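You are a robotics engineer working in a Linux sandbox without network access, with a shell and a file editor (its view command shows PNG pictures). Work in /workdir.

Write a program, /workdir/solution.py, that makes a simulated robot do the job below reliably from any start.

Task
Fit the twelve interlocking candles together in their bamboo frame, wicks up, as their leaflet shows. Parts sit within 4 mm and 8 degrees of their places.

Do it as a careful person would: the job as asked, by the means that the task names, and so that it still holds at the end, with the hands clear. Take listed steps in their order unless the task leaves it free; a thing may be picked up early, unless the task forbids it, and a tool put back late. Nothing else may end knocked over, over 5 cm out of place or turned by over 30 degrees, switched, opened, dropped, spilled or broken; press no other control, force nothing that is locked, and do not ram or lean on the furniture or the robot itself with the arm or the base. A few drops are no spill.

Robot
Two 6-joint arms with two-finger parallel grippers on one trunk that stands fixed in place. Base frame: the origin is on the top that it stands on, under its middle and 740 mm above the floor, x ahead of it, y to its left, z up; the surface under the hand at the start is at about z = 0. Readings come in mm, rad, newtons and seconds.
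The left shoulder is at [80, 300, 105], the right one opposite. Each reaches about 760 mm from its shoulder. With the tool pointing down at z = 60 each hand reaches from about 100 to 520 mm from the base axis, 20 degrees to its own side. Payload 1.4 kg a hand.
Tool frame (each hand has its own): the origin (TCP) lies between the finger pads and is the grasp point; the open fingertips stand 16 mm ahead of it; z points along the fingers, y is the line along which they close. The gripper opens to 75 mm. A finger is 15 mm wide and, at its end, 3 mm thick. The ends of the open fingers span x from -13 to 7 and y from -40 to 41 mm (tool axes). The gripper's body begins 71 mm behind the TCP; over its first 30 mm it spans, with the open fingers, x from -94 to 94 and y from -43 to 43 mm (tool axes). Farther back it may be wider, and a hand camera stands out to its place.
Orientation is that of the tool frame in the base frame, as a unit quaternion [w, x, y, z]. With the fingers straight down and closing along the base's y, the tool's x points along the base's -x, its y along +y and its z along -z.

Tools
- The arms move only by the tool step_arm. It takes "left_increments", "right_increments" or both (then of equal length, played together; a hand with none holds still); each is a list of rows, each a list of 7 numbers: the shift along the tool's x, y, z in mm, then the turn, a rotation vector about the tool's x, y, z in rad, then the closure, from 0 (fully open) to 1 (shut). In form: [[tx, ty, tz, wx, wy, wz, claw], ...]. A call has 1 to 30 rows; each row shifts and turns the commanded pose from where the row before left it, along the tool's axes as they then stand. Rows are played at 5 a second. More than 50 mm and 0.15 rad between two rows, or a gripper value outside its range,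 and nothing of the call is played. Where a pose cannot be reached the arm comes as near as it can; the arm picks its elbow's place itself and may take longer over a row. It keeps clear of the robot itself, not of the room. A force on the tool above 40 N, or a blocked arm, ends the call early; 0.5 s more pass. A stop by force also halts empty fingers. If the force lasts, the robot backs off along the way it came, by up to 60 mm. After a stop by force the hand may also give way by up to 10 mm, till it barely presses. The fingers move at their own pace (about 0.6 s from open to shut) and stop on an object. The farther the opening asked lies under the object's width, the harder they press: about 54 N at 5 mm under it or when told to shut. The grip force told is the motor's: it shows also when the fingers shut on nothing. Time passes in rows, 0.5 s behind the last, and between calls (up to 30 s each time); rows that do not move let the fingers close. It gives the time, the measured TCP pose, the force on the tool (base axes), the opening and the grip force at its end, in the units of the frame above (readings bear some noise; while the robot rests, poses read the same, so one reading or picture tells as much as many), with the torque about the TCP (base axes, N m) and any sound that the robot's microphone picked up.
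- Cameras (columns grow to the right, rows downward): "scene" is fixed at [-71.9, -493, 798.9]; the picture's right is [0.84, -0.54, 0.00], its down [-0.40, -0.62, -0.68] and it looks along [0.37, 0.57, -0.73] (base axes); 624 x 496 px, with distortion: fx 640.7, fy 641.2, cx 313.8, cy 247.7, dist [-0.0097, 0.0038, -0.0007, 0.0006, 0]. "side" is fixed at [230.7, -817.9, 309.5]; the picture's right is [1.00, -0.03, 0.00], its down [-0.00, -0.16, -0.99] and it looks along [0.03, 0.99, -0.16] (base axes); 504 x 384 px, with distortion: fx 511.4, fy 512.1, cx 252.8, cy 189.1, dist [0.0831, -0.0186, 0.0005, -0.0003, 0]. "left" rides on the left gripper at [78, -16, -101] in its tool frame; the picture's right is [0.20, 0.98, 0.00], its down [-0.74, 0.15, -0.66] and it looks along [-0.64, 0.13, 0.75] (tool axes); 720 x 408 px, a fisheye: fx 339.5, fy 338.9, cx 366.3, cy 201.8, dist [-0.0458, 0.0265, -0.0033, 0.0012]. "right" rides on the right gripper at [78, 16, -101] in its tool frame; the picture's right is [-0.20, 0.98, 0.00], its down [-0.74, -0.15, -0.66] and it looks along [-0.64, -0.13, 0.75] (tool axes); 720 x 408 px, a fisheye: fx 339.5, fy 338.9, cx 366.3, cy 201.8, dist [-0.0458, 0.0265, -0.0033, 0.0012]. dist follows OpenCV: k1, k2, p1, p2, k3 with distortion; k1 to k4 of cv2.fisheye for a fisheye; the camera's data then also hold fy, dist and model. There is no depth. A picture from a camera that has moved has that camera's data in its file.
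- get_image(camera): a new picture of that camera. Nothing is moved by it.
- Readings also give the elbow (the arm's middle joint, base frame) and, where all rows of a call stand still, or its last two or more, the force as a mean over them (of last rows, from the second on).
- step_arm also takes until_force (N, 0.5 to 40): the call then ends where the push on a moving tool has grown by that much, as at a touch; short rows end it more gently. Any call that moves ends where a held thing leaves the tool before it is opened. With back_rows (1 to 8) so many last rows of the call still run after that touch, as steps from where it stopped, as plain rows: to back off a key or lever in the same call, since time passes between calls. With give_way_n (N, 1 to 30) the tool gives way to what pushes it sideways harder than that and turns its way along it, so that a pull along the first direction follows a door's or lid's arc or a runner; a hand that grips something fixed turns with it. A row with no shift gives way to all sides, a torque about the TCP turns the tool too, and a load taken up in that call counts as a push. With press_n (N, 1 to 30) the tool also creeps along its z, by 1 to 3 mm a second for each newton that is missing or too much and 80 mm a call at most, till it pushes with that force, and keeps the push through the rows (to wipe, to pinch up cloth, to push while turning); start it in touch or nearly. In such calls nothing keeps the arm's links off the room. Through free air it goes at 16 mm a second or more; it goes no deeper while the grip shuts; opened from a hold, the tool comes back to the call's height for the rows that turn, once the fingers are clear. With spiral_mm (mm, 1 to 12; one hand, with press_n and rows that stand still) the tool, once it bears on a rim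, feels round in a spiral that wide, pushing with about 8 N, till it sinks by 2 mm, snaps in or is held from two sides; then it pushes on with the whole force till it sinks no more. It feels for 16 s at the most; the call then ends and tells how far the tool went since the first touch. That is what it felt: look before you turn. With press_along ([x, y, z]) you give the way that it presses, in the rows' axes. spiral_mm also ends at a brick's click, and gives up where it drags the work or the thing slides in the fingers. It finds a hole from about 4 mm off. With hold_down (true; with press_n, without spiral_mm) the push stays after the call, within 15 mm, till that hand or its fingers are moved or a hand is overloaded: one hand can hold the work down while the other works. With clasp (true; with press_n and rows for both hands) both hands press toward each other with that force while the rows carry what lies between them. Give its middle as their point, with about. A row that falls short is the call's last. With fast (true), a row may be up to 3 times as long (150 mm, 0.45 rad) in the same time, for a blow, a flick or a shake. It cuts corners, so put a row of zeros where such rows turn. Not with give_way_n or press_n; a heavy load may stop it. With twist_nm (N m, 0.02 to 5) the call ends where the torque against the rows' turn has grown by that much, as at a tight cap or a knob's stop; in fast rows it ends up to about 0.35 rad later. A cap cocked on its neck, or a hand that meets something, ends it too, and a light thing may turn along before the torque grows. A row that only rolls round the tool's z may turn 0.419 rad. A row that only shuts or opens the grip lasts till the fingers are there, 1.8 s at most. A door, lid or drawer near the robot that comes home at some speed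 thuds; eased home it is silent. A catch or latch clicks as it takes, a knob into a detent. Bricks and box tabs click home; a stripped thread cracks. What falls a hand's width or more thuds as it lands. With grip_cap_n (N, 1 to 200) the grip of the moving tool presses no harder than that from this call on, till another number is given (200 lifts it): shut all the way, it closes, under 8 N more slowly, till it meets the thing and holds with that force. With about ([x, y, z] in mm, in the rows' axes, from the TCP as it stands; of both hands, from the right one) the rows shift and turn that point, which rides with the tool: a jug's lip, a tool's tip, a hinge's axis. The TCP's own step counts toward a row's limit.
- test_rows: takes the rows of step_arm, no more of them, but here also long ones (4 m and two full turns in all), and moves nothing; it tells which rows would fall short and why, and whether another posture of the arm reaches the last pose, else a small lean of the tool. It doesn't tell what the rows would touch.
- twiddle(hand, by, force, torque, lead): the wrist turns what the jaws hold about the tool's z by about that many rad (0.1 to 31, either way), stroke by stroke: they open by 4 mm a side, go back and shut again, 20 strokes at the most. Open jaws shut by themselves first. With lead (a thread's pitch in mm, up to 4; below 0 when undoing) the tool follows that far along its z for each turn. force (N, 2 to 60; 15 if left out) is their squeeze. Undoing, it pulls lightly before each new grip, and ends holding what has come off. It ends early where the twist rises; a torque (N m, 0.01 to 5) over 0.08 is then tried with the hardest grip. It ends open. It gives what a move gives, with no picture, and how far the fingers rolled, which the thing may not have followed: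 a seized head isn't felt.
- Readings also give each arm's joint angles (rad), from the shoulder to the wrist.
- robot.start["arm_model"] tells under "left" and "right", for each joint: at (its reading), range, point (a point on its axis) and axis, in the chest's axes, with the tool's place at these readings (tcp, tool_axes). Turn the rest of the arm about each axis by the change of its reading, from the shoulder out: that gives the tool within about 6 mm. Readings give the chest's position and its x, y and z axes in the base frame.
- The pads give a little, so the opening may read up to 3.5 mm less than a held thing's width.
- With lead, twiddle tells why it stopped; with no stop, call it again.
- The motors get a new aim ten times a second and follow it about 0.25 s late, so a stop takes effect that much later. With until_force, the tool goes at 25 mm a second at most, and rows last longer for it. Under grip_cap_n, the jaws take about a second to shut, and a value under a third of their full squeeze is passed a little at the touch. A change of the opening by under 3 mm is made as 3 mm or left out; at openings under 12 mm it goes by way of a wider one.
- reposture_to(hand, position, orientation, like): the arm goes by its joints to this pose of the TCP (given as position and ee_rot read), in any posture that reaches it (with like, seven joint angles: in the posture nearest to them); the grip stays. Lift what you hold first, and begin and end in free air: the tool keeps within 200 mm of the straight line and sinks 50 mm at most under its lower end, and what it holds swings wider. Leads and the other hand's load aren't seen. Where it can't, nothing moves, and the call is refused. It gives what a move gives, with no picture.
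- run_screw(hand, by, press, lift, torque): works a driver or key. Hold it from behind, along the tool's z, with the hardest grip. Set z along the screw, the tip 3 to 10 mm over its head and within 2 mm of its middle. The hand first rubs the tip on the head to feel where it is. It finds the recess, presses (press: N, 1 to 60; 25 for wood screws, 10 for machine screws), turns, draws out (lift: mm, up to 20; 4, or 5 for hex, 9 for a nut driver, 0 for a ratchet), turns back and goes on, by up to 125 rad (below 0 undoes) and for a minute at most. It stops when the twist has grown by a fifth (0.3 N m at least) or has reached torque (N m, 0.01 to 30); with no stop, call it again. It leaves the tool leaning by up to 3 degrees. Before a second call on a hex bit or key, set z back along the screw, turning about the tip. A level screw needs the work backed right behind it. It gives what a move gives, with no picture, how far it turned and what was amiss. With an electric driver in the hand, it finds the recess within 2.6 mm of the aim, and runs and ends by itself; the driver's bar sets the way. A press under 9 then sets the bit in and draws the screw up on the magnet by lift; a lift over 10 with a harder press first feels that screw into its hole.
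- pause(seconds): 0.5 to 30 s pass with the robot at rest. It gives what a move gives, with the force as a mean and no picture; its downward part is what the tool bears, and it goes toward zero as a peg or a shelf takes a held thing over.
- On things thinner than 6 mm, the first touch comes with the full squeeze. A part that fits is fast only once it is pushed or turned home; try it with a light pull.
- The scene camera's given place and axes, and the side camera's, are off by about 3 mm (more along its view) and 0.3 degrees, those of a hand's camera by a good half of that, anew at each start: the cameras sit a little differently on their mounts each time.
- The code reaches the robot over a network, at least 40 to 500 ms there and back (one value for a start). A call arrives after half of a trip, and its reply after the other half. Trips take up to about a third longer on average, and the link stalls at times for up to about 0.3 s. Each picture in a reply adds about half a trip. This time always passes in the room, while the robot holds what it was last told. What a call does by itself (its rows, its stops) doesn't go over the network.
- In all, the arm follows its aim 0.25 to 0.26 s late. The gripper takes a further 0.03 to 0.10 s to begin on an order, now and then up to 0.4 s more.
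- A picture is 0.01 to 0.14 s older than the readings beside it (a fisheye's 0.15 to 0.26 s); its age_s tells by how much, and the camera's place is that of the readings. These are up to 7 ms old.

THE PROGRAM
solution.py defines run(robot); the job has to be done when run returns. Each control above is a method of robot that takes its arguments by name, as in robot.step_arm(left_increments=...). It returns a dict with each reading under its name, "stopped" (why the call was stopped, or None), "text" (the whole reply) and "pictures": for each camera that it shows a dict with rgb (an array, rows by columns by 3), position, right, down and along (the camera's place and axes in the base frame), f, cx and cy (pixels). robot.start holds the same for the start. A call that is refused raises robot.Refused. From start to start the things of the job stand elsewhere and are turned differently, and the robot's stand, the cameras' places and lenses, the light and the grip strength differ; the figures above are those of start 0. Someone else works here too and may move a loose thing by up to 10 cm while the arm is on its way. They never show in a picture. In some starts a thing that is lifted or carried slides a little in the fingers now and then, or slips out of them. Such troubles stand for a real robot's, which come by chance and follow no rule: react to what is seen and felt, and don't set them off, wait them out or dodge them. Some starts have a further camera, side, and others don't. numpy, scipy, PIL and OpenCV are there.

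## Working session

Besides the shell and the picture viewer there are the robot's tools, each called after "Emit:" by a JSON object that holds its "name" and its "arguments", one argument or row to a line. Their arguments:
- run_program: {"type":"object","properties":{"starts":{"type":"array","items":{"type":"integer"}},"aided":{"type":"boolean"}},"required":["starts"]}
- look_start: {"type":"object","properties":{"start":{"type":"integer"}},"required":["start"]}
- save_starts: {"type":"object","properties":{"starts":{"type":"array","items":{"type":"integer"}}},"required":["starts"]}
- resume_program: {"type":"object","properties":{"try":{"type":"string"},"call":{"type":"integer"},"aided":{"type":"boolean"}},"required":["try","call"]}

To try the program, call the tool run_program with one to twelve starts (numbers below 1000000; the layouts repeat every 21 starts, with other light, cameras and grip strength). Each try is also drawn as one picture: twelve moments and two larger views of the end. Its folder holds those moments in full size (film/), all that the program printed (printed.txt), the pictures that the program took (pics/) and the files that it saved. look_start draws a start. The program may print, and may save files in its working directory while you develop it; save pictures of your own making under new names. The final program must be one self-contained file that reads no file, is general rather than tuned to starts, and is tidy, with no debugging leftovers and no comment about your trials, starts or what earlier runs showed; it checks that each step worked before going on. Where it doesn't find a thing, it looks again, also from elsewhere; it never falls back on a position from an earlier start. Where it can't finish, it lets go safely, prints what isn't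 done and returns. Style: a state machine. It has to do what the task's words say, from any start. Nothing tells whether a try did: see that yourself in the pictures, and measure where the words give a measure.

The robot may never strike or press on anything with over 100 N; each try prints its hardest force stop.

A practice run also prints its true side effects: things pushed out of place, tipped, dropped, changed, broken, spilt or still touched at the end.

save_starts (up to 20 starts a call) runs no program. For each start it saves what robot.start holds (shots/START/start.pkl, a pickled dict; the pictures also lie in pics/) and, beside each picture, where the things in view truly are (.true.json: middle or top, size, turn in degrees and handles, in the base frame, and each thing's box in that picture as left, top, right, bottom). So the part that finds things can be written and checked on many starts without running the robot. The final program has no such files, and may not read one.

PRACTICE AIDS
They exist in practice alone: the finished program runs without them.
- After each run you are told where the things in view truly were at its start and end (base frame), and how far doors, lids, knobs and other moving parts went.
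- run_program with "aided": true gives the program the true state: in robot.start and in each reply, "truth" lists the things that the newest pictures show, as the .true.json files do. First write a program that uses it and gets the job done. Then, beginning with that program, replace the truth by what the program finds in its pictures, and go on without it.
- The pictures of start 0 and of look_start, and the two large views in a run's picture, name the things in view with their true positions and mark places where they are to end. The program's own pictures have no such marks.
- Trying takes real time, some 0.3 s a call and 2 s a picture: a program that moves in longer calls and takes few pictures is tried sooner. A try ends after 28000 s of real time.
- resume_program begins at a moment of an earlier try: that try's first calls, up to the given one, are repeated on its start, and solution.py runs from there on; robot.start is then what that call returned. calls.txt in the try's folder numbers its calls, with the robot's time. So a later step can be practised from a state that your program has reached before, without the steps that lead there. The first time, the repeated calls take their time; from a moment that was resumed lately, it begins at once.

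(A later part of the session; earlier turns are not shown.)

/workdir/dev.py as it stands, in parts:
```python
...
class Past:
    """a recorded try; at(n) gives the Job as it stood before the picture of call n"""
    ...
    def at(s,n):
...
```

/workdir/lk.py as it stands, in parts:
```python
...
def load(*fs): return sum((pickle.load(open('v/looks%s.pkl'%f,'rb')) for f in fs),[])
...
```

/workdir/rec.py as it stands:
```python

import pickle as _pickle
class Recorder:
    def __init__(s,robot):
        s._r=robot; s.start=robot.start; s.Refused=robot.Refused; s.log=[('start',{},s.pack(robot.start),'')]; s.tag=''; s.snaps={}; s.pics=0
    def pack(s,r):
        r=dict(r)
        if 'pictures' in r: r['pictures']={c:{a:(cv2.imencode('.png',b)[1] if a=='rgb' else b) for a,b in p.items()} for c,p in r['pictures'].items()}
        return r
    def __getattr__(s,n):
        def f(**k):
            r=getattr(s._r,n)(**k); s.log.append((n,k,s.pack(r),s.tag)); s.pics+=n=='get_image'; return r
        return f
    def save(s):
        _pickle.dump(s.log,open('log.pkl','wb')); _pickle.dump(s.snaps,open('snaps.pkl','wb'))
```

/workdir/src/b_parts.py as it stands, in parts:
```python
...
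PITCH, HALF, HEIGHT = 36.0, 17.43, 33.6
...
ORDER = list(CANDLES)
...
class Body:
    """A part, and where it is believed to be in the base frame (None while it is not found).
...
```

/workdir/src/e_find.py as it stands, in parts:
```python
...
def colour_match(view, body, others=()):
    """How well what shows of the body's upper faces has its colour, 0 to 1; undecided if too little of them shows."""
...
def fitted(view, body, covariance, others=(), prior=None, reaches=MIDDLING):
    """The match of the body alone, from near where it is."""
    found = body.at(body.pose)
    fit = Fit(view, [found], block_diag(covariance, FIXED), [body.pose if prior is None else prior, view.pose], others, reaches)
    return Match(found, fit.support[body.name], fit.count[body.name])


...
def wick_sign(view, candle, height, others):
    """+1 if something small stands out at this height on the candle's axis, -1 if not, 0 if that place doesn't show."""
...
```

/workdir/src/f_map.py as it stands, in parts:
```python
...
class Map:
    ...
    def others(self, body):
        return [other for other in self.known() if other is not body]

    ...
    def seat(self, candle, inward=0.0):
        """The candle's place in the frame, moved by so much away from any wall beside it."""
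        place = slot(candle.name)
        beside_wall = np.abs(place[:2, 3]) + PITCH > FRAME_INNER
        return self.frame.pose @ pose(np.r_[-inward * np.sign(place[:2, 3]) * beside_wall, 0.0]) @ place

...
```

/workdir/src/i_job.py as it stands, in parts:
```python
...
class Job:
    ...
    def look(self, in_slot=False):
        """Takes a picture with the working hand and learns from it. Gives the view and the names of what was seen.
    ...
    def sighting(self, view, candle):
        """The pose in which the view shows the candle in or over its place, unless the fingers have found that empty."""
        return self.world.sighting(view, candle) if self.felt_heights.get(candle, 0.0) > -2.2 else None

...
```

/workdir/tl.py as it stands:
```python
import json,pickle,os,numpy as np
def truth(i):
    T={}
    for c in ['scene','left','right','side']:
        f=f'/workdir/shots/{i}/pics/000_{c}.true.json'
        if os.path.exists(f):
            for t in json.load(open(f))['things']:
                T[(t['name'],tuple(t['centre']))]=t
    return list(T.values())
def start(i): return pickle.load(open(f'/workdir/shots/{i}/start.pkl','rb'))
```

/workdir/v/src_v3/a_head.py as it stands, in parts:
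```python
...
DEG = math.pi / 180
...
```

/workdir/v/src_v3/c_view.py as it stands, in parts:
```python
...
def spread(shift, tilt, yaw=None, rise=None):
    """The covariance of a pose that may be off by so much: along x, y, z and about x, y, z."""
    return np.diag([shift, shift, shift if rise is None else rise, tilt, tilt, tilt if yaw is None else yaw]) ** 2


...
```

View /workdir/v/a.png

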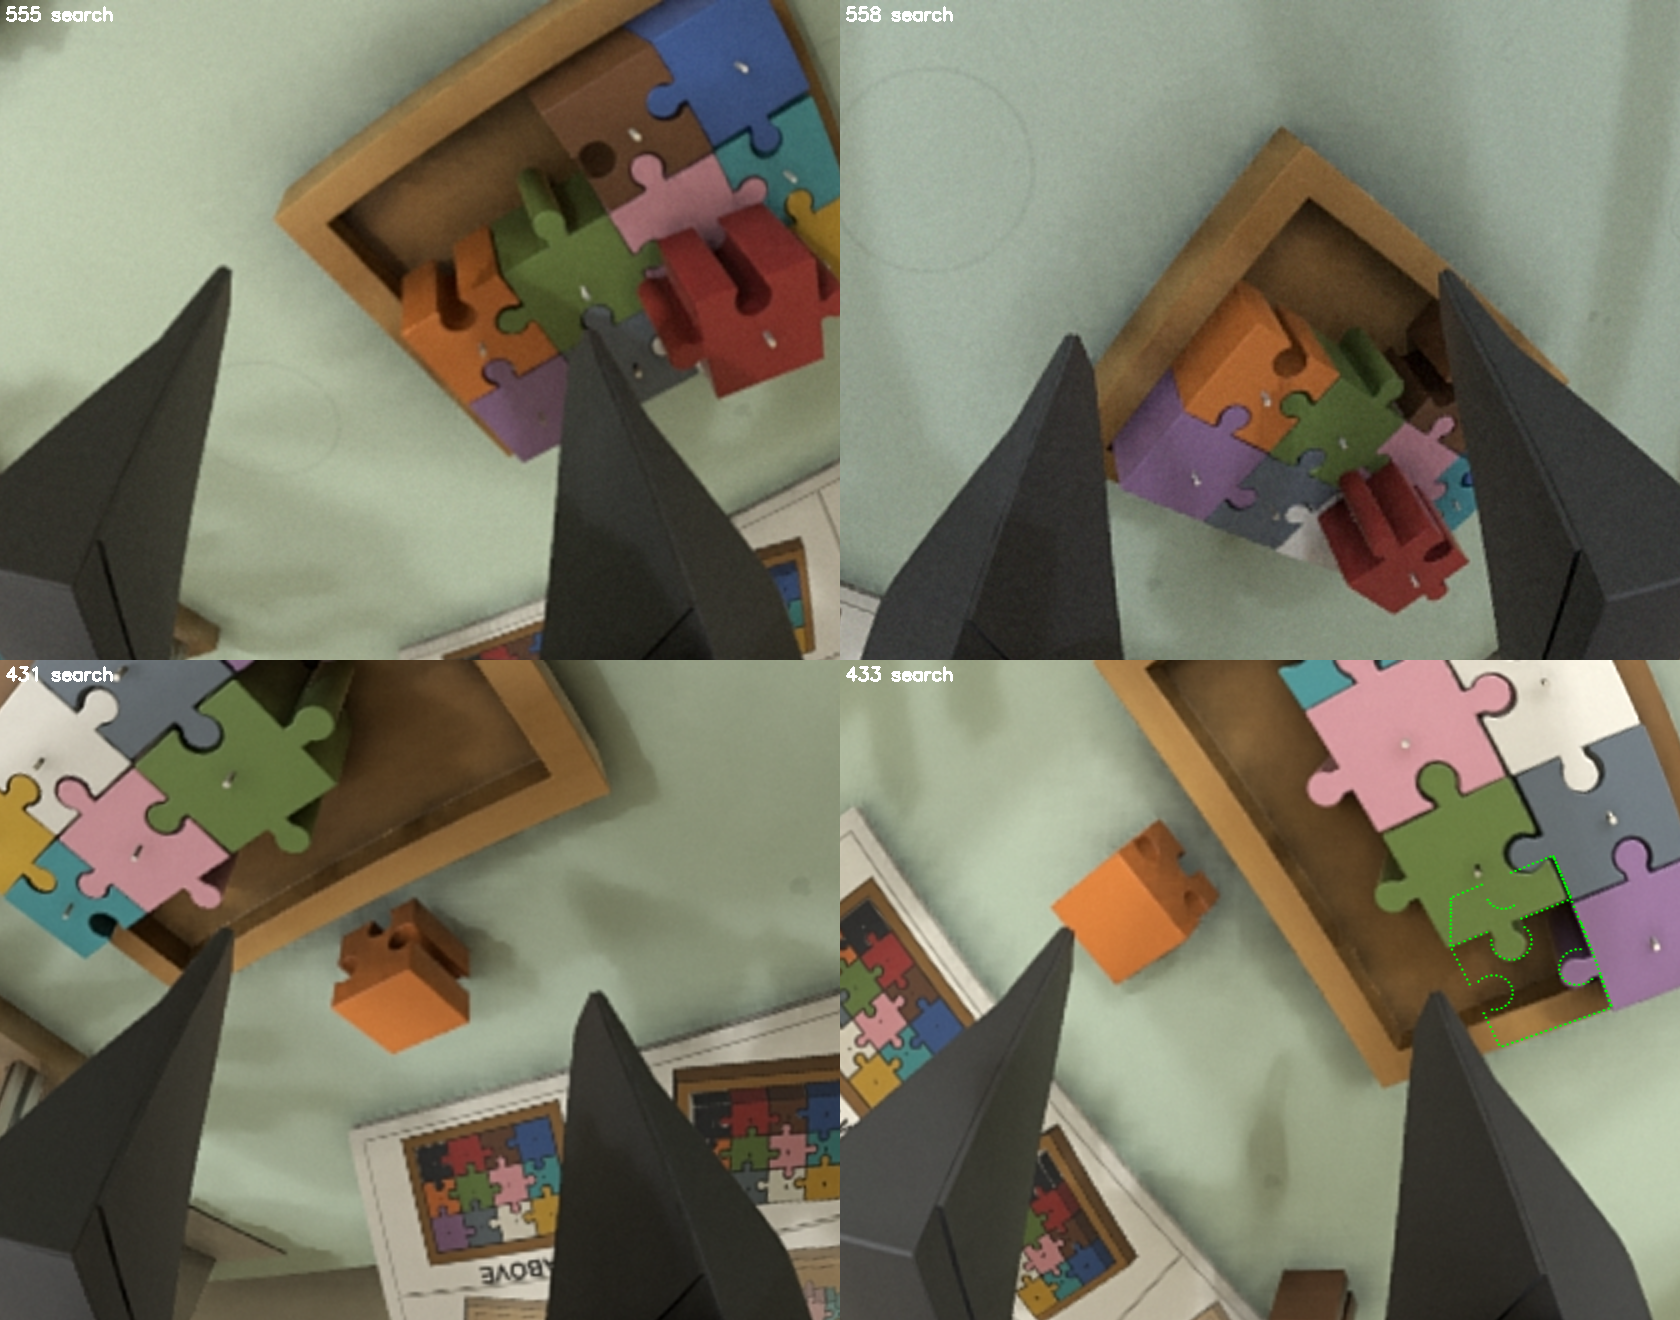

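```bash
cd /workdir && export OMP_NUM_THREADS=1 OPENBLAS_NUM_THREADS=1; cat > t43.py <<'EOF'
from dev import *
# sighting statistics: every slot, filled or empty, in every hand-empty picture near the frame
R=[]
for run in sys.argv[2:]:
    P=Past(run)
    for n in sorted(P.snaps):
        if P.L[n][3] not in('check','inspect','search'): continue
        J=P.at(n); a,k=P.snaps[n].get('args',((),{})); v,seen=J.look(*a,**k); W=J.world
        if W.frame.pose is None: continue
        T={t['name'].split()[0]:t for t in P.L[n][2]['truth']}
        for nm,c in W.candles.items():
            t=T.get(nm); seat=W.seat(c); near=t and np.linalg.norm(np.array(t['centre'][:2])-seat[:2,3])<28
            if near and (t['tilt']>3 or abs(t['centre'][2]-31)>1): continue
            if not near and (nm in W.placed and not t): continue
            w=W.sighting(v,c)
            if w is None: continue
            f=c.at(w); oth=W.others(c); m=fitted(v,f,spread(.3,.3*DEG),oth,reaches=(1.5,1.5))
            R.append(dict(run=run,n=n,name=nm,ok=bool(near),s=m.support,cnt=m.count,cm=colour_match(v,f,oth),fm=colour_match(v,Body('frame',c.shape,w),oth),wick=wick_sign(v,f,HEIGHT+2.5,oth),z=w[2,3]-14))
pickle.dump(R,open('v/sight%s.pkl'%sys.argv[1],'wb'))
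EOF
python3 t43.py A 016_start0 016_start3 015_start39 & python3 t43.py B 016_start7 016_start10 015_start21; wait; python3 - <<'EOF'
from dev import *
R=pickle.load(open('v/sightA.pkl','rb'))+pickle.load(open('v/sightB.pkl','rb'))
for r in R:
    if not r['ok']: print('FP',r['run'],r['n'],r['name'],np.round([r[k] for k in('s','cnt','cm','fm','wick','z')],2))
for nm in ORDER:
    Q=[r for r in R if r['ok'] and r['name']==nm]; p=lambda f,q=(0,2,10,50):np.percentile([f(r) for r in Q],q).round(2)
    print(nm,len(Q),'cm-fm',p(lambda r:r['cm']-r['fm']),'wick',p(lambda r:r['wick']),'z',p(lambda r:r['z'],(0,50,90,100)))
L=pickle.load(open('runs/016_start7/log.pkl','rb')); print(L[401][2]['text'][:700])
EOF
```

```text
FP 016_start0 433 orange [  0.62 120.     0.41   0.91   0.85  -1.01]
FP 016_start0 476 brown [  0.62 134.     0.18   0.53   0.33   1.4 ]
FP 015_start39 61 yellow [  0.66 178.     0.97   0.     1.     5.99]
FP 015_start39 97 yellow [  0.92 183.     0.99   0.02   1.     0.17]
FP 015_start39 211 yellow [ 0.91 95.    0.82  0.    1.    1.57]
FP 015_start39 213 yellow [  0.67 175.     0.9    0.     1.     4.59]
FP 015_start39 216 yellow [  0.78 136.     0.91   0.     1.     1.11]
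FP 015_start39 218 yellow [  0.91 139.     0.85   0.     1.    -0.04]
FP 015_start39 220 yellow [  0.86 168.     0.9    0.     1.     0.65]
FP 015_start39 228 yellow [  0.85 131.     0.97   0.01   1.     3.59]
FP 015_start39 232 yellow [  0.93 140.     0.84   0.     0.95  -1.39]
FP 015_start39 236 yellow [  0.98 124.     0.85   0.     1.    -0.47]
FP 015_start39 239 yellow [  0.8  123.     0.91   0.16   1.     2.42]
FP 015_start39 241 yellow [  0.92 122.     0.95   0.01   1.     2.65]
FP 015_start39 245 yellow [  0.91 120.     0.97   0.01   0.12   0.86]
FP 015_start39 248 yellow [  0.89 122.     0.99   0.02   0.36  -0.29]
FP 015_start39 250 yellow [  0.86 136.     0.85   0.     1.     1.32]
FP 015_start39 252 yellow [  0.88 169.     0.9    0.     0.93   0.16]
FP 015_start39 271 yellow [  0.86 104.     0.88   0.     1.     1.31]
FP 015_start39 328 yellow [  0.87 119.     0.98   0.01   1.     0.93]
FP 015_start39 330 yellow [  0.87 107.     0.84   0.     0.    -0.55]
yellow 168 cm-fm [0.04 0.27 0.78 0.92] wick [-0.65 -0.13  0.    1.  ] z [-1.6   0.58  3.1   6.97]
white 191 cm-fm [0.41 0.6  0.7  0.91] wick [-0.34  0.    0.77  1.  ] z [-1.5  -0.06  1.    2.53]
grey 196 cm-fm [0.48 0.5  0.61 0.82] wick [0. 0. 1. 1.] z [-1.76  0.87  2.67  7.65]
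purple 172 cm-fm [0.6  0.72 0.84 0.95] wick [0. 0. 0. 1.] z [-2.31 -0.03  1.08  5.58]
teal 163 cm-fm [0.54 0.7  0.8  0.92] wick [-0.94  0.    1.    1.  ] z [-1.85  1.19  2.99  4.64]
pink 163 cm-fm [0.19 0.64 0.73 0.92] wick [-1.  -0.7  0.   1. ] z [-2.14  0.08  1.86  7.83]
green 125 cm-fm [0.21 0.33 0.78 0.92] wick [-1.  0.  0.  1.] z [-1.59  1.64  4.38  6.54]
orange 110 cm-fm [0.08 0.14 0.38 0.81] wick [-1.    0.    0.45  1.  ] z [-1.84 -0.21  1.44 12.22]
blue 91 cm-fm [0.52 0.53 0.67 0.81] wick [0.   0.   0.32 1.  ] z [-1.72  0.33  2.61  8.7 ]
brown 68 cm-fm [0.2  0.33 0.39 0.56] wick [0. 0. 1. 1.] z [-1.38  2.    4.59  5.86]
red 38 cm-fm [0.68 0.7  0.76 0.84] wick [0.   0.74 1.   1.  ] z [-2.74 -0.44  0.59  3.27]
black 22 cm-fm [0.34 0.42 0.64 0.79] wick [1. 1. 1. 1.] z [-1.    3.83  6.27  9.8 ]
clock: 977.8
left_position: [59.5, 158.8, 64.5]
left_ee_rot: [-0.138, 0.938, 0.203, -0.242]
left_ft_force: [0.6, -1.9, 2.9]
left_torque: [0.07, 0.01, -0.03]
left_width: 50.0
left_finger_force: 0.0
left_joint angles: [1.314, -0.166, 0.0, 2.269, 1.365, 1.101, -1.48]
left_elbow: [54.1, 323.0, 365.0]
left hand out of reach, approached as far as the arm can: row 6 (row 6: the arm would meet the robot's body; short by 4.0 mm and 0.052 rad)
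right_position: [223.8, -273.1, 196.0]
right_ee_rot: [0.12, -0.068, 0.99, 0.011]
right_ft_force: [0.2, -0.3, 0.2]
right_torque: [0.02, 0.0, 0.0]
right_width: 49.9
right_finger_force: 0.1
right_joint angles: [0.157, -0.401, 0.0, 1.84, 1.463, 1.571, 0.021]
right_e
```

```bash
cd /workdir && wc -l src/*.py && cat mk.sh && cat ed.py
```

```text
    98 src/a_head.py
   223 src/b_parts.py
   234 src/c_view.py
   280 src/d_arm.py
   231 src/e_find.py
   252 src/f_map.py
    53 src/g_room.py
   329 src/h_plan.py
   484 src/i_job.py
  2184 total
#!/bin/bash
# mk.sh exp.py : library parts + recorder + experiment -> solution.py
cat src/[a-y]_*.py rec.py $1 > solution.py; python3 -m py_compile solution.py
def sub(f,a,b,n=1):
    s=open(f).read(); assert s.count(a)>=1,(f,a); assert n!=1 or s.count(a)==1,(f,a,s.count(a)); open(f,'w').write(s.replace(a,b))
def span(f,a,b,new):
    s=open(f).read(); i=s.index(a); j=s.index(b,i); open(f,'w').write(s[:i]+new+s[j:])
```

```bash
cd /workdir && cat src/i_job.py
```

```text
# ---------------------------------------------------------------- the job

# Joint readings from which the hand cameras see the whole table.
SURVEY = {
    "left": [(0.85, 0.55, 1.1, 1.45, 2.2, -1.6), (0.75, -0.15, 2.15, 1.45, 2.3, -1.8), (0.3, 0.05, 1.75, 1.45, 2.2, -1.65),
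             (0.25, 0.05, 1.8, 1.45, 2.05, -1.0), (-0.1, 0.15, 1.7, 1.45, 0.85, 1.25), (0.85, 0.3, 1.5, 1.45, 0.8, 0.75)],
    "right": [(0.6, 0.35, 1.3, 1.45, 1.0, 1.0), (0.25, 0.05, 1.6, 1.45, 1.1, 1.2), (0.2, -0.15, 1.9, 1.45, 0.95, 1.7),
              (-0.15, 0.1, 1.4, 1.45, 1.15, 1.75)],
}
SEARCH_POINTS = level_grid((150, 300, 450), (-120, 40, 200, 360), HEIGHT / 2).reshape(-1, 3)
ENTRY_HEIGHTS = HEIGHT + np.r_[np.arange(2.5, -3, -0.7), -4, -5.5, -7]
WALL_HEIGHT = FRAME_HEIGHT - FRAME_FLOOR


def misfit(first, second):
    """How far apart two poses of a candle put the corners of its foot, seen from above."""
    corners = [(x, y, 0.0) for x in (-HALF, HALF) for y in (-HALF, HALF)]
    return np.linalg.norm((apply(first, corners) - apply(second, corners))[:, :2], axis=1).max()


def steps(start, end, size):
    """Even steps of at most this size that lead from the start to the end."""
    return np.linspace(start, end, 2 + int(abs(end - start) / size))[1:]


class GiveUp(Exception):
    """The job can't be finished."""


class Job:
    """The state machine: each state is a method that returns the next state.

    hold is the pose of the plan's candle in the tool's axes, while the hand has it. doubted are the
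    placed candles that have to be looked at again."""

    def __init__(self, robot):
        self.robot = robot
        self.arms = [Arm(robot, side) for side in PARKED]
        self.world = Map(self.arms)
        self.planner = self.plan = self.candle = self.hold = self.failure = None
        self.table_views, self.footprints, self.last_seen = [], {}, {}
        self.tries, self.felt_heights, self.doubted = collections.Counter(), {}, []

    def run(self):
        state = self.survey
        while state:
            try:
                state = self.recover() if self.has_dropped() else state()
            except Stopped as stop:
                print(f"A move ended early: {stop}")
                state = self.recover
            except GiveUp as reason:
                self.failure = self.failure or str(reason)
                state = self.abandon

    # ------------------------------------------------------------ helpers

    def count(self, what, limit):
        """Counts a try at something for the present candle, and gives up beyond the limit."""
        self.tries[what, self.candle] += 1
        if self.tries[what, self.candle] > limit:
            raise GiveUp(f"too many tries to {what} the {self.candle.name} candle")
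        return self.tries[what, self.candle]

    def has_dropped(self):
        return self.hold is not None and self.arm.width < GRIP_WIDTH / 2

    def picture(self, arm):
        reply = self.robot.get_image(camera=arm.side)
        return arm.view_of(reply["pictures"][arm.side])

    def look(self, in_slot=False):
        """Takes a picture with the working hand and learns from it. Gives the view and the names of what was seen.

        With in_slot, the present candle is taken to be about its place in the frame, and is left for the caller."""
        arm, view = self.arm, self.picture(self.arm)
        tool, held = view.pose @ inverse(arm.lens), []
        if self.hold is not None:
            hold = find_held(view, self.candle, tool, self.hold)
            if hold is not None:
                self.hold, held = hold, [self.candle.name]
        aside = inverse(tool) @ self.world.seat(self.candle) if in_slot else self.hold
        return view, held + self.world.absorb(arm, arm.measured, view, [] if aside is None else [self.candle.at(aside)])

    def sighting(self, view, candle):
        """The pose in which the view shows the candle in or over its place, unless the fingers have found that empty."""
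        return self.world.sighting(view, candle) if self.felt_heights.get(candle, 0.0) > -2.2 else None

    def go(self, angles, opening):
        """Takes the working arm to these joint angles by a clear way."""
        load = None if self.hold is None else apply(self.hold, self.candle.shape.points[::8])
        way = self.planner.route(self.arm, angles, opening, load)
        if way is None:
            raise Stopped("no clear way")
        self.arm.settle(way, opening if self.hold is None else None)

    def hover(self, tool, height):
        """Brings the tool from close by to rest at this height over a pose."""
        self.arm.settle([self.arm.reach(raised(tool, height))])

    def rise(self, by):
        self.arm.glide(self.arm.tool(), steps(0, by, 8))

    def use(self, arm):
        """Makes this arm the working one, and parks the other."""
        if arm is not self.arm and np.abs(self.arm.angles() - PARKED[self.arm.side]).max() > 0.15:
            self.go(PARKED[self.arm.side], APPROACH_OPENING)
        self.arm = arm

    def look_round(self, point, count, in_slot=False):
        """Looks at the point from up to so many sides. Yields each view with the names of what was seen."""
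        for arm, angles in itertools.islice(self.planner.lookouts(point, self.arm), count):
            self.use(arm)
            self.go(angles, FULL_OPENING)
            yield self.look(in_slot)

    def map_room(self):
        """Maps what is in the way, anew whenever a part was found for the first time."""
        new = {body: body.at(body.pose) for body in self.world.known() if body not in self.footprints}
        if new or self.planner is None:
            self.footprints.update(new)
            self.planner = Planner(self.world, Room(self.table_views, self.footprints.values(), self.arms))

    def lose(self, body, near, tumbled=False):
        self.last_seen[body] = np.r_[near[:2], HEIGHT / 2]
        body.pose, body.told_from, body.tumbled = None, math.inf, tumbled

    def note_failure(self):
        if self.plan:
            self.planner.failed.add(self.plan[:3])

    def pinch(self, tool, height):
        """Goes down from this height to the pose and shuts the fingers. Tells whether they hold the candle."""
        arm, opening = self.arm, self.arm.width
        if arm.glide(tool, steps(height, 0, 3 if self.candle.tumbled else 6)) < 5:
            arm.set_opening(0)
            if -4 < arm.width - GRIP_WIDTH < 2 + 0.3 * abs(self.plan.pinch.lean):
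                self.hold, self.candle.pose = between_pads(inverse(arm.tool()) @ self.candle.pose), None
                return True
            arm.set_opening(opening)
        arm.glide(tool, steps(0, height, 8))
        return False

    def entry_tool(self):
        return self.world.entry(self.candle) @ inverse(self.hold)

    def is_held_up(self, tool, heights, above, beside):
        """Glides down through the heights. Tells whether the tool ends by more than this above or beside its aim."""
        return self.arm.glide(tool, heights) > above or np.linalg.norm((self.arm.tool() - tool)[:2, 3]) > beside

    def is_seated(self, candle, where):
        """Whether a candle that is seen at this pose stands on the frame's floor.

        A dark one merges with the gaps round it and looks higher than it is, so the fingertips have the last word."""
        rise, tilt = (13.0, 7 * DEG) if self.felt_heights.get(candle, math.inf) < 2.8 else (2.2, 4 * DEG)
        return where[2, 3] < FRAME_FLOOR + rise and tilt_of(where) < tilt

    def judge(self, view, where):
        """The state that follows when the view shows the present candle at this pose in or over its place."""
        if self.is_seated(self.candle, where):
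            self.world.admit(view, self.candle, where)
            self.doubted = self.world.inside() if len(self.world.placed) == len(ORDER) else self.doubted
            return self.choose
        self.count("seat", 8)
        self.candle.pose, self.plan = where, self.planner.reach_in(self.candle, self.plan)
        self.candle.tumbled = False
        if self.plan is None:
            raise GiveUp(f"no hand reaches the {self.candle.name} candle in the frame")
        self.use(self.plan.arm)
        if self.candle not in self.felt_heights:
            return self.press if where[2, 3] < FRAME_FLOOR + 9 else self.regrip
        top = apply(where, HEIGHT * UP)
        level = FRAME_FLOOR + HEIGHT + self.felt_heights.pop(self.candle)
        self.candle.pose = pose(view.on_level(view.project(top), level)[0] - top) @ where
        return self.regrip

    # ------------------------------------------------------------ states

    def survey(self):
        """Looks over the whole table, and maps the parts and what else is in the way."""
        for arm in self.arms:
            arm.calibrate(self.robot.start["pictures"][arm.side])
        shots = []
        for arm in self.arms[::-1]:
            with contextlib.suppress(Stopped):
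                arm.move([PARKED[arm.side]], opening=0)
        for arm in self.arms:
            for angles in [*SURVEY[arm.side], PARKED[arm.side]]:
                with contextlib.suppress(Stopped):
                    arm.settle([np.array(angles)])
                    if angles is not PARKED[arm.side]:
                        shots.append((arm, arm.measured, self.picture(arm)))
        for _ in range(2):
            self.world.covariance *= 2
            for shot in shots:
                self.world.absorb(*shot)
        self.table_views, frame = [view for _, _, view in shots], self.world.frame
        if frame.pose is not None and sum(grain_side(view, frame) for view in self.table_views) < 0:
            frame.pose = frame.pose @ turn("z", math.pi)
        return self.choose

    def choose(self):
        """Takes up the leaflet's next candle, and plans the hand and the grip for it, once all parts are on the map."""
        self.map_room()
        due = [self.world.candles[name] for name in ORDER if name not in self.world.placed]
        if self.failure or not (due or self.doubted):
            return self.finish
        if self.doubted and self.world.frame.pose is not None:
            return self.inspect
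        self.candle, self.plan = next((candle for candle in due if candle.pose is None), due[0]), None
        self.count("take", 20)
        if self.candle.pose is None or self.world.frame.pose is None:
            return self.search
        plan = self.planner.choose(self.candle, self.arm)
        if plan is None:
            raise GiveUp(f"no way to take the {self.candle.name} candle")
        self.use(plan.arm)
        self.candle, self.plan = plan.candle, plan
        return self.approach

    def search(self):
        """Looks for the frame or the candle: round where it was last seen, then all over the table."""
        body = self.candle if self.world.frame.pose is not None else self.world.frame
        self.count("find", 12)
        near = self.last_seen.get(body, SEARCH_POINTS.mean(axis=0))
        points = sorted(SEARCH_POINTS, key=lambda point: np.linalg.norm(point - near))
        views, guesses = collections.deque(maxlen=3), collections.deque(maxlen=3)
        for point, count in [(near, 4)] + [(point, 2) for point in points]:
            for view, _ in self.look_round(point, count):
                if body is self.candle and body.pose is None:
                    where = self.sighting(view, body)
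                    if where is not None:
                        return self.judge(view, where)
                    views.append(view)
                    guesses.append([guess for guess in self.world.guesses(view, body) if self.planner.is_open(body.at(guess))])
                    if len(views) > 1:
                        self.world.adopt_tumbled(views, body, sum(guesses, []))
                if body.pose is not None:
                    return self.choose
        raise GiveUp(f"the {body.name} part is not to be found")

    def approach(self):
        """Brings the open hand over the candle, and makes sure that the candle is there, turned as believed, and free."""
        arm, candle, grip, opening = self.arm, self.candle, self.plan.grip, self.plan.pinch.opening
        self.go(arm.reach(raised(candle.pose @ grip, PICK_RISE)), opening)
        candle.told_from = math.inf
        for _ in range(3):
            if candle.name not in self.look()[1]:
                self.note_failure()
                self.lose(candle, (arm.tool() @ inverse(grip))[:3, 3], candle.tumbled or self.count("see", 12) > 1)
                return self.choose
            off = misfit(arm.tool() @ inverse(grip), raised(candle.pose, PICK_RISE))
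            if off > 15 or self.planner.pick_merit(arm, candle.pose @ grip, self.world.others(candle), opening) < -2.5:
                break
            self.hover(candle.pose @ grip, PICK_RISE)
            if off < (3 if candle.tumbled else 5):
                return self.grip
        return self.choose

    def grip(self):
        """Pinches the candle and lifts it."""
        tool = self.candle.pose @ self.plan.grip
        if not self.pinch(tool, PICK_RISE):
            if self.count("pinch", 12) % 2 == 0:
                self.note_failure()
            return self.choose
        self.arm.glide(tool, steps(0, PICK_RISE, 8))
        return self.carry

    def carry(self):
        """Takes the candle to over its place in the frame, or to over the spot on the table."""
        if self.plan.spot is None:
            self.go(self.arm.reach(raised(self.entry_tool(), ARRIVAL_RISE), 0.05), GRIP_WIDTH)
            return self.align
        self.go(self.arm.reach(raised(self.plan.spot @ self.plan.grip, PICK_RISE)), GRIP_WIDTH)
        return self.set_down

    def align(self):
        """Holds the candle exactly over its place, by what the hand's camera shows of both."""
        arm, candle = self.arm, self.candle
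        for attempt in range(5):
            seen = self.look()[1]
            if not {"frame", *self.world.placed} & set(seen):
                self.lose(self.world.frame, self.world.frame.middle())
                return self.put_aside
            tool = self.entry_tool()
            if candle.name not in seen or self.planner.insertion_merit(arm, tool, self.world.known()) < -2.5:
                self.note_failure()
                return self.put_aside
            off = misfit(arm.tool() @ self.hold, tool @ self.hold)
            if off > 15:
                self.count("follow the frame with", 6)
                return self.carry
            self.hover(tool, SLOT_RISE)
            if off < 2.5 and attempt:
                break
        if misfit(arm.tool() @ self.hold, tool @ self.hold) > 0.8:
            self.hover(tool, SLOT_RISE)
        return self.insert

    def insert(self):
        """Lowers the candle between its neighbours, then clear of the frame's wall as far as the fingers can follow."""
        arm, candle, tool = self.arm, self.candle, self.entry_tool()
        height = WALL_HEIGHT + 7
        if self.is_held_up(tool, ENTRY_HEIGHTS, 2.5, 2.8) or self.is_held_up(tool, steps(ENTRY_HEIGHTS[-1], height, 2.5), 3.2, 3.5):
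            return self.back_out
        for inward in np.array([1.0, 2.0, 2.8]) + 0.5 * min(self.tries["seat", candle], 3):
            tool = self.world.seat(candle, inward) @ inverse(self.hold)
            last = self.planner.release_rise(arm, tool, self.world.known())
            past_wall = max(last, WALL_HEIGHT - 5)
            if arm.glide(tool, steps(height, past_wall, 2.5)) < 3:
                if last < past_wall:
                    arm.glide(tool, steps(past_wall, last, 3))
                return self.release
            height = past_wall + 9
            arm.glide(tool, [height])
        return self.back_out

    def back_out(self):
        """Lifts a candle that doesn't go down, to aim it afresh; if that doesn't help, to take it in another way."""
        tool = self.arm.tool()
        height = (tool @ self.hold)[2, 3] - FRAME_FLOOR
        self.arm.glide(tool, steps(0, ARRIVAL_RISE - height, 5))
        self.world.allow_for_jostling()
        self.doubted = self.world.inside()
        if self.count("insert", 12) % 3 == 0:
            self.note_failure()
            return self.put_aside
        self.hover(tool, ARRIVAL_RISE - height)
        return self.align

    def release(self):
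        """Lets the candle go in the frame, and rises to where the camera shows it."""
        arm, tool = self.arm, self.world.seat(self.candle) @ inverse(self.hold)
        self.hold = None
        self.felt_heights.pop(self.candle, None)
        arm.set_opening(RELEASE_OPENING)
        self.rise(tool[2, 3] + SLOT_RISE - arm.tool()[2, 3])
        self.world.allow_for_jostling()
        arm.settle([arm.reach(raised(tool, SLOT_RISE))], APPROACH_OPENING + 10)
        return self.check

    def check(self):
        """Makes sure that the candle has gone all the way down in its place, and that the others still stand in theirs."""
        middle = self.world.seat(self.candle)[:3, 3] + HEIGHT * UP
        self.lose(self.candle, middle, tumbled=True)
        for view, seen in itertools.chain([self.look(in_slot=True)], self.look_round(middle, 2, in_slot=True)):
            where = self.sighting(view, self.candle)
            if where is not None:
                self.doubted += [other for other in self.world.inside() if other.name not in seen
                                 and shows_whole(view, other, [self.candle.at(where)]) and self.sighting(view, other) is None]
                return self.judge(view, where)
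        self.doubted = self.world.inside()
        return self.choose

    def press(self):
        """Pushes down a candle that seems to stand high, with a fingertip on each side of its wick, and feels its height."""
        arm, candle, seat = self.arm, self.candle, self.world.seat(self.candle)
        tool = seat @ self.plan.grip
        tool[:3, 3] += apply(seat, HEIGHT * UP) - apply(tool, (1, 0, FINGER_TIP))
        self.go(arm.reach(raised(tool, PICK_RISE)), 12.0)
        for start, end in ((PICK_RISE, 8), (8, 2), (2, -4)):
            self.felt_heights[candle] = end + arm.glide(tool, np.r_[steps(start, end + 6, 5), steps(end + 6, end, 1.5), end])
            if self.felt_heights[candle] > end + 7:
                break
        arm.glide(tool, steps(end, PICK_RISE, 8))
        self.world.allow_for_jostling()
        arm.settle([arm.reach(raised(tool, PICK_RISE))], APPROACH_OPENING + 10)
        return self.check

    def regrip(self):
        """Takes hold again of a candle that has stayed up in its place."""
        arm, where = self.arm, self.candle.pose
        tool = flat_pose(*self.candle.middle()[:2], yaw_of(where), FRAME_FLOOR) @ self.plan.grip
        tool = raised(tool, max(where[2, 3] - FRAME_FLOOR, self.planner.release_rise(arm, tool, self.world.others(self.candle))))
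        self.go(arm.reach(raised(tool, PICK_RISE)), APPROACH_OPENING)
        return self.back_out if self.pinch(tool, PICK_RISE) else self.press

    def put_aside(self):
        """Plans to stand the candle in hand on the table."""
        plan = self.planner.put_aside(self.plan, self.hold, self.arm.tool()[:3, 3])
        if plan is None:
            raise GiveUp(f"no room to set the {self.candle.name} candle down")
        self.count("put aside", 8)
        self.plan = plan
        return self.carry

    def set_down(self):
        """Lets the candle go on a free spot, to take it again in a better way."""
        arm, candle, plan = self.arm, self.candle, self.plan
        unsure = candle.name not in self.look()[1] and not plan.pinch.lean
        tool, load = plan.spot @ plan.grip, apply(self.hold, candle.shape.points)
        lowest = apply(tool, load)[:, 2].min()
        if (tilt_of(tool @ self.hold @ inverse(plan.spot)) > (abs(plan.pinch.lean) + 10) * DEG
                or self.planner.slack(arm, arm.reach(raised(tool, 3 - lowest)), plan.release_opening, self.world.known(), load[::8]) < -2.5):
            return self.put_aside
        if arm.glide(tool, np.r_[steps(PICK_RISE, 4 - lowest, 6), 2 - lowest, -lowest, -1 - lowest]) > 8:
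            arm.glide(tool, steps(10, PICK_RISE + 20, 8))
            return self.put_aside
        where, self.hold = candle.at(arm.tool() @ self.hold), None
        self.lose(candle, where.middle(), tumbled=plan.tips_over or unsure)
        if not candle.tumbled:
            self.world.put(candle, flat_pose(*where.middle()[:2], yaw_of(where.pose)), 5.0, 4 * DEG)
        arm.set_opening(plan.release_opening)
        arm.glide(tool, steps(0, PICK_RISE, 8))
        return self.choose

    def recover(self):
        """After a move that ended early: feels whether the candle is still in the hand, gets clear and goes on."""
        arm = self.arm
        self.tries["stop"] += 1
        with contextlib.suppress(Stopped):
            arm.play_rows([arm.command] * 3)
        if self.has_dropped():
            print(f"The {self.candle.name} candle has slipped out of the hand.")
            self.lose(self.candle, arm.tool()[:3, 3], tumbled=True)
            self.hold = None
        else:
            self.note_failure()
        if self.tries["stop"] > 40:
            self.failure = self.failure or "too many moves ended early"
            return self.report if self.tries["stop"] > 45 else self.abandon
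        if self.world.frame.pose is not None and self.world.frame.distance(arm.tool()[:3, 3]) < 120:
            self.doubted = self.world.inside()
        with contextlib.suppress(Stopped):
            self.rise(max(0.0, 90 - arm.tool()[2, 3]))
        self.world.allow_for_jostling()
        return self.choose if self.hold is None else self.put_aside

    def inspect(self):
        """Looks at the doubted candles from several sides, and takes up again those that aren't seen to be seated."""
        sights = dict.fromkeys(self.doubted)
        for view, _ in self.look_round(np.mean([candle.middle() for candle in sights], axis=0), 4):
            for candle in list(sights):
                where = self.sighting(view, candle)
                if where is not None:
                    sights[candle] = (view, where)
                    if self.is_seated(candle, where):
                        del sights[candle]
            if not sights:
                break
        self.doubted = []
        for self.candle in sights:
            self.count("inspect", 4)
            self.world.placed.remove(self.candle.name)
            self.lose(self.candle, self.candle.middle(), tumbled=True)
        self.plan = None
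        return self.judge(*sights[self.candle]) if sights.get(self.candle) else self.choose

    def abandon(self):
        """Gets rid of a candle that is still in the hand: on a free spot, or else on whatever is under it."""
        self.tries["abandon"] += 1
        if self.hold is not None and self.tries["abandon"] == 1:
            return self.put_aside
        if self.hold is not None:
            tool = self.arm.tool()
            for depth in np.arange(8, tool[2, 3], 8):
                if self.arm.glide(tool, [4 - depth, -depth]) > 4:
                    break
            self.hold = None
            self.arm.set_opening(APPROACH_OPENING)
            self.rise(PICK_RISE)
        return self.finish

    def finish(self):
        """Takes the hand away from the work."""
        self.plan = None
        self.go(PARKED[self.arm.side], APPROACH_OPENING)
        return self.report

    def report(self):
        missing = [name for name in ORDER if name not in self.world.placed]
        if missing:
            print(f"Not done ({self.failure}). Not in the frame: {', '.join(missing)}.")
        else:
            print("All twelve candles stand in the frame.")
        return None


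def run(robot):
    Job(robot).run()
```

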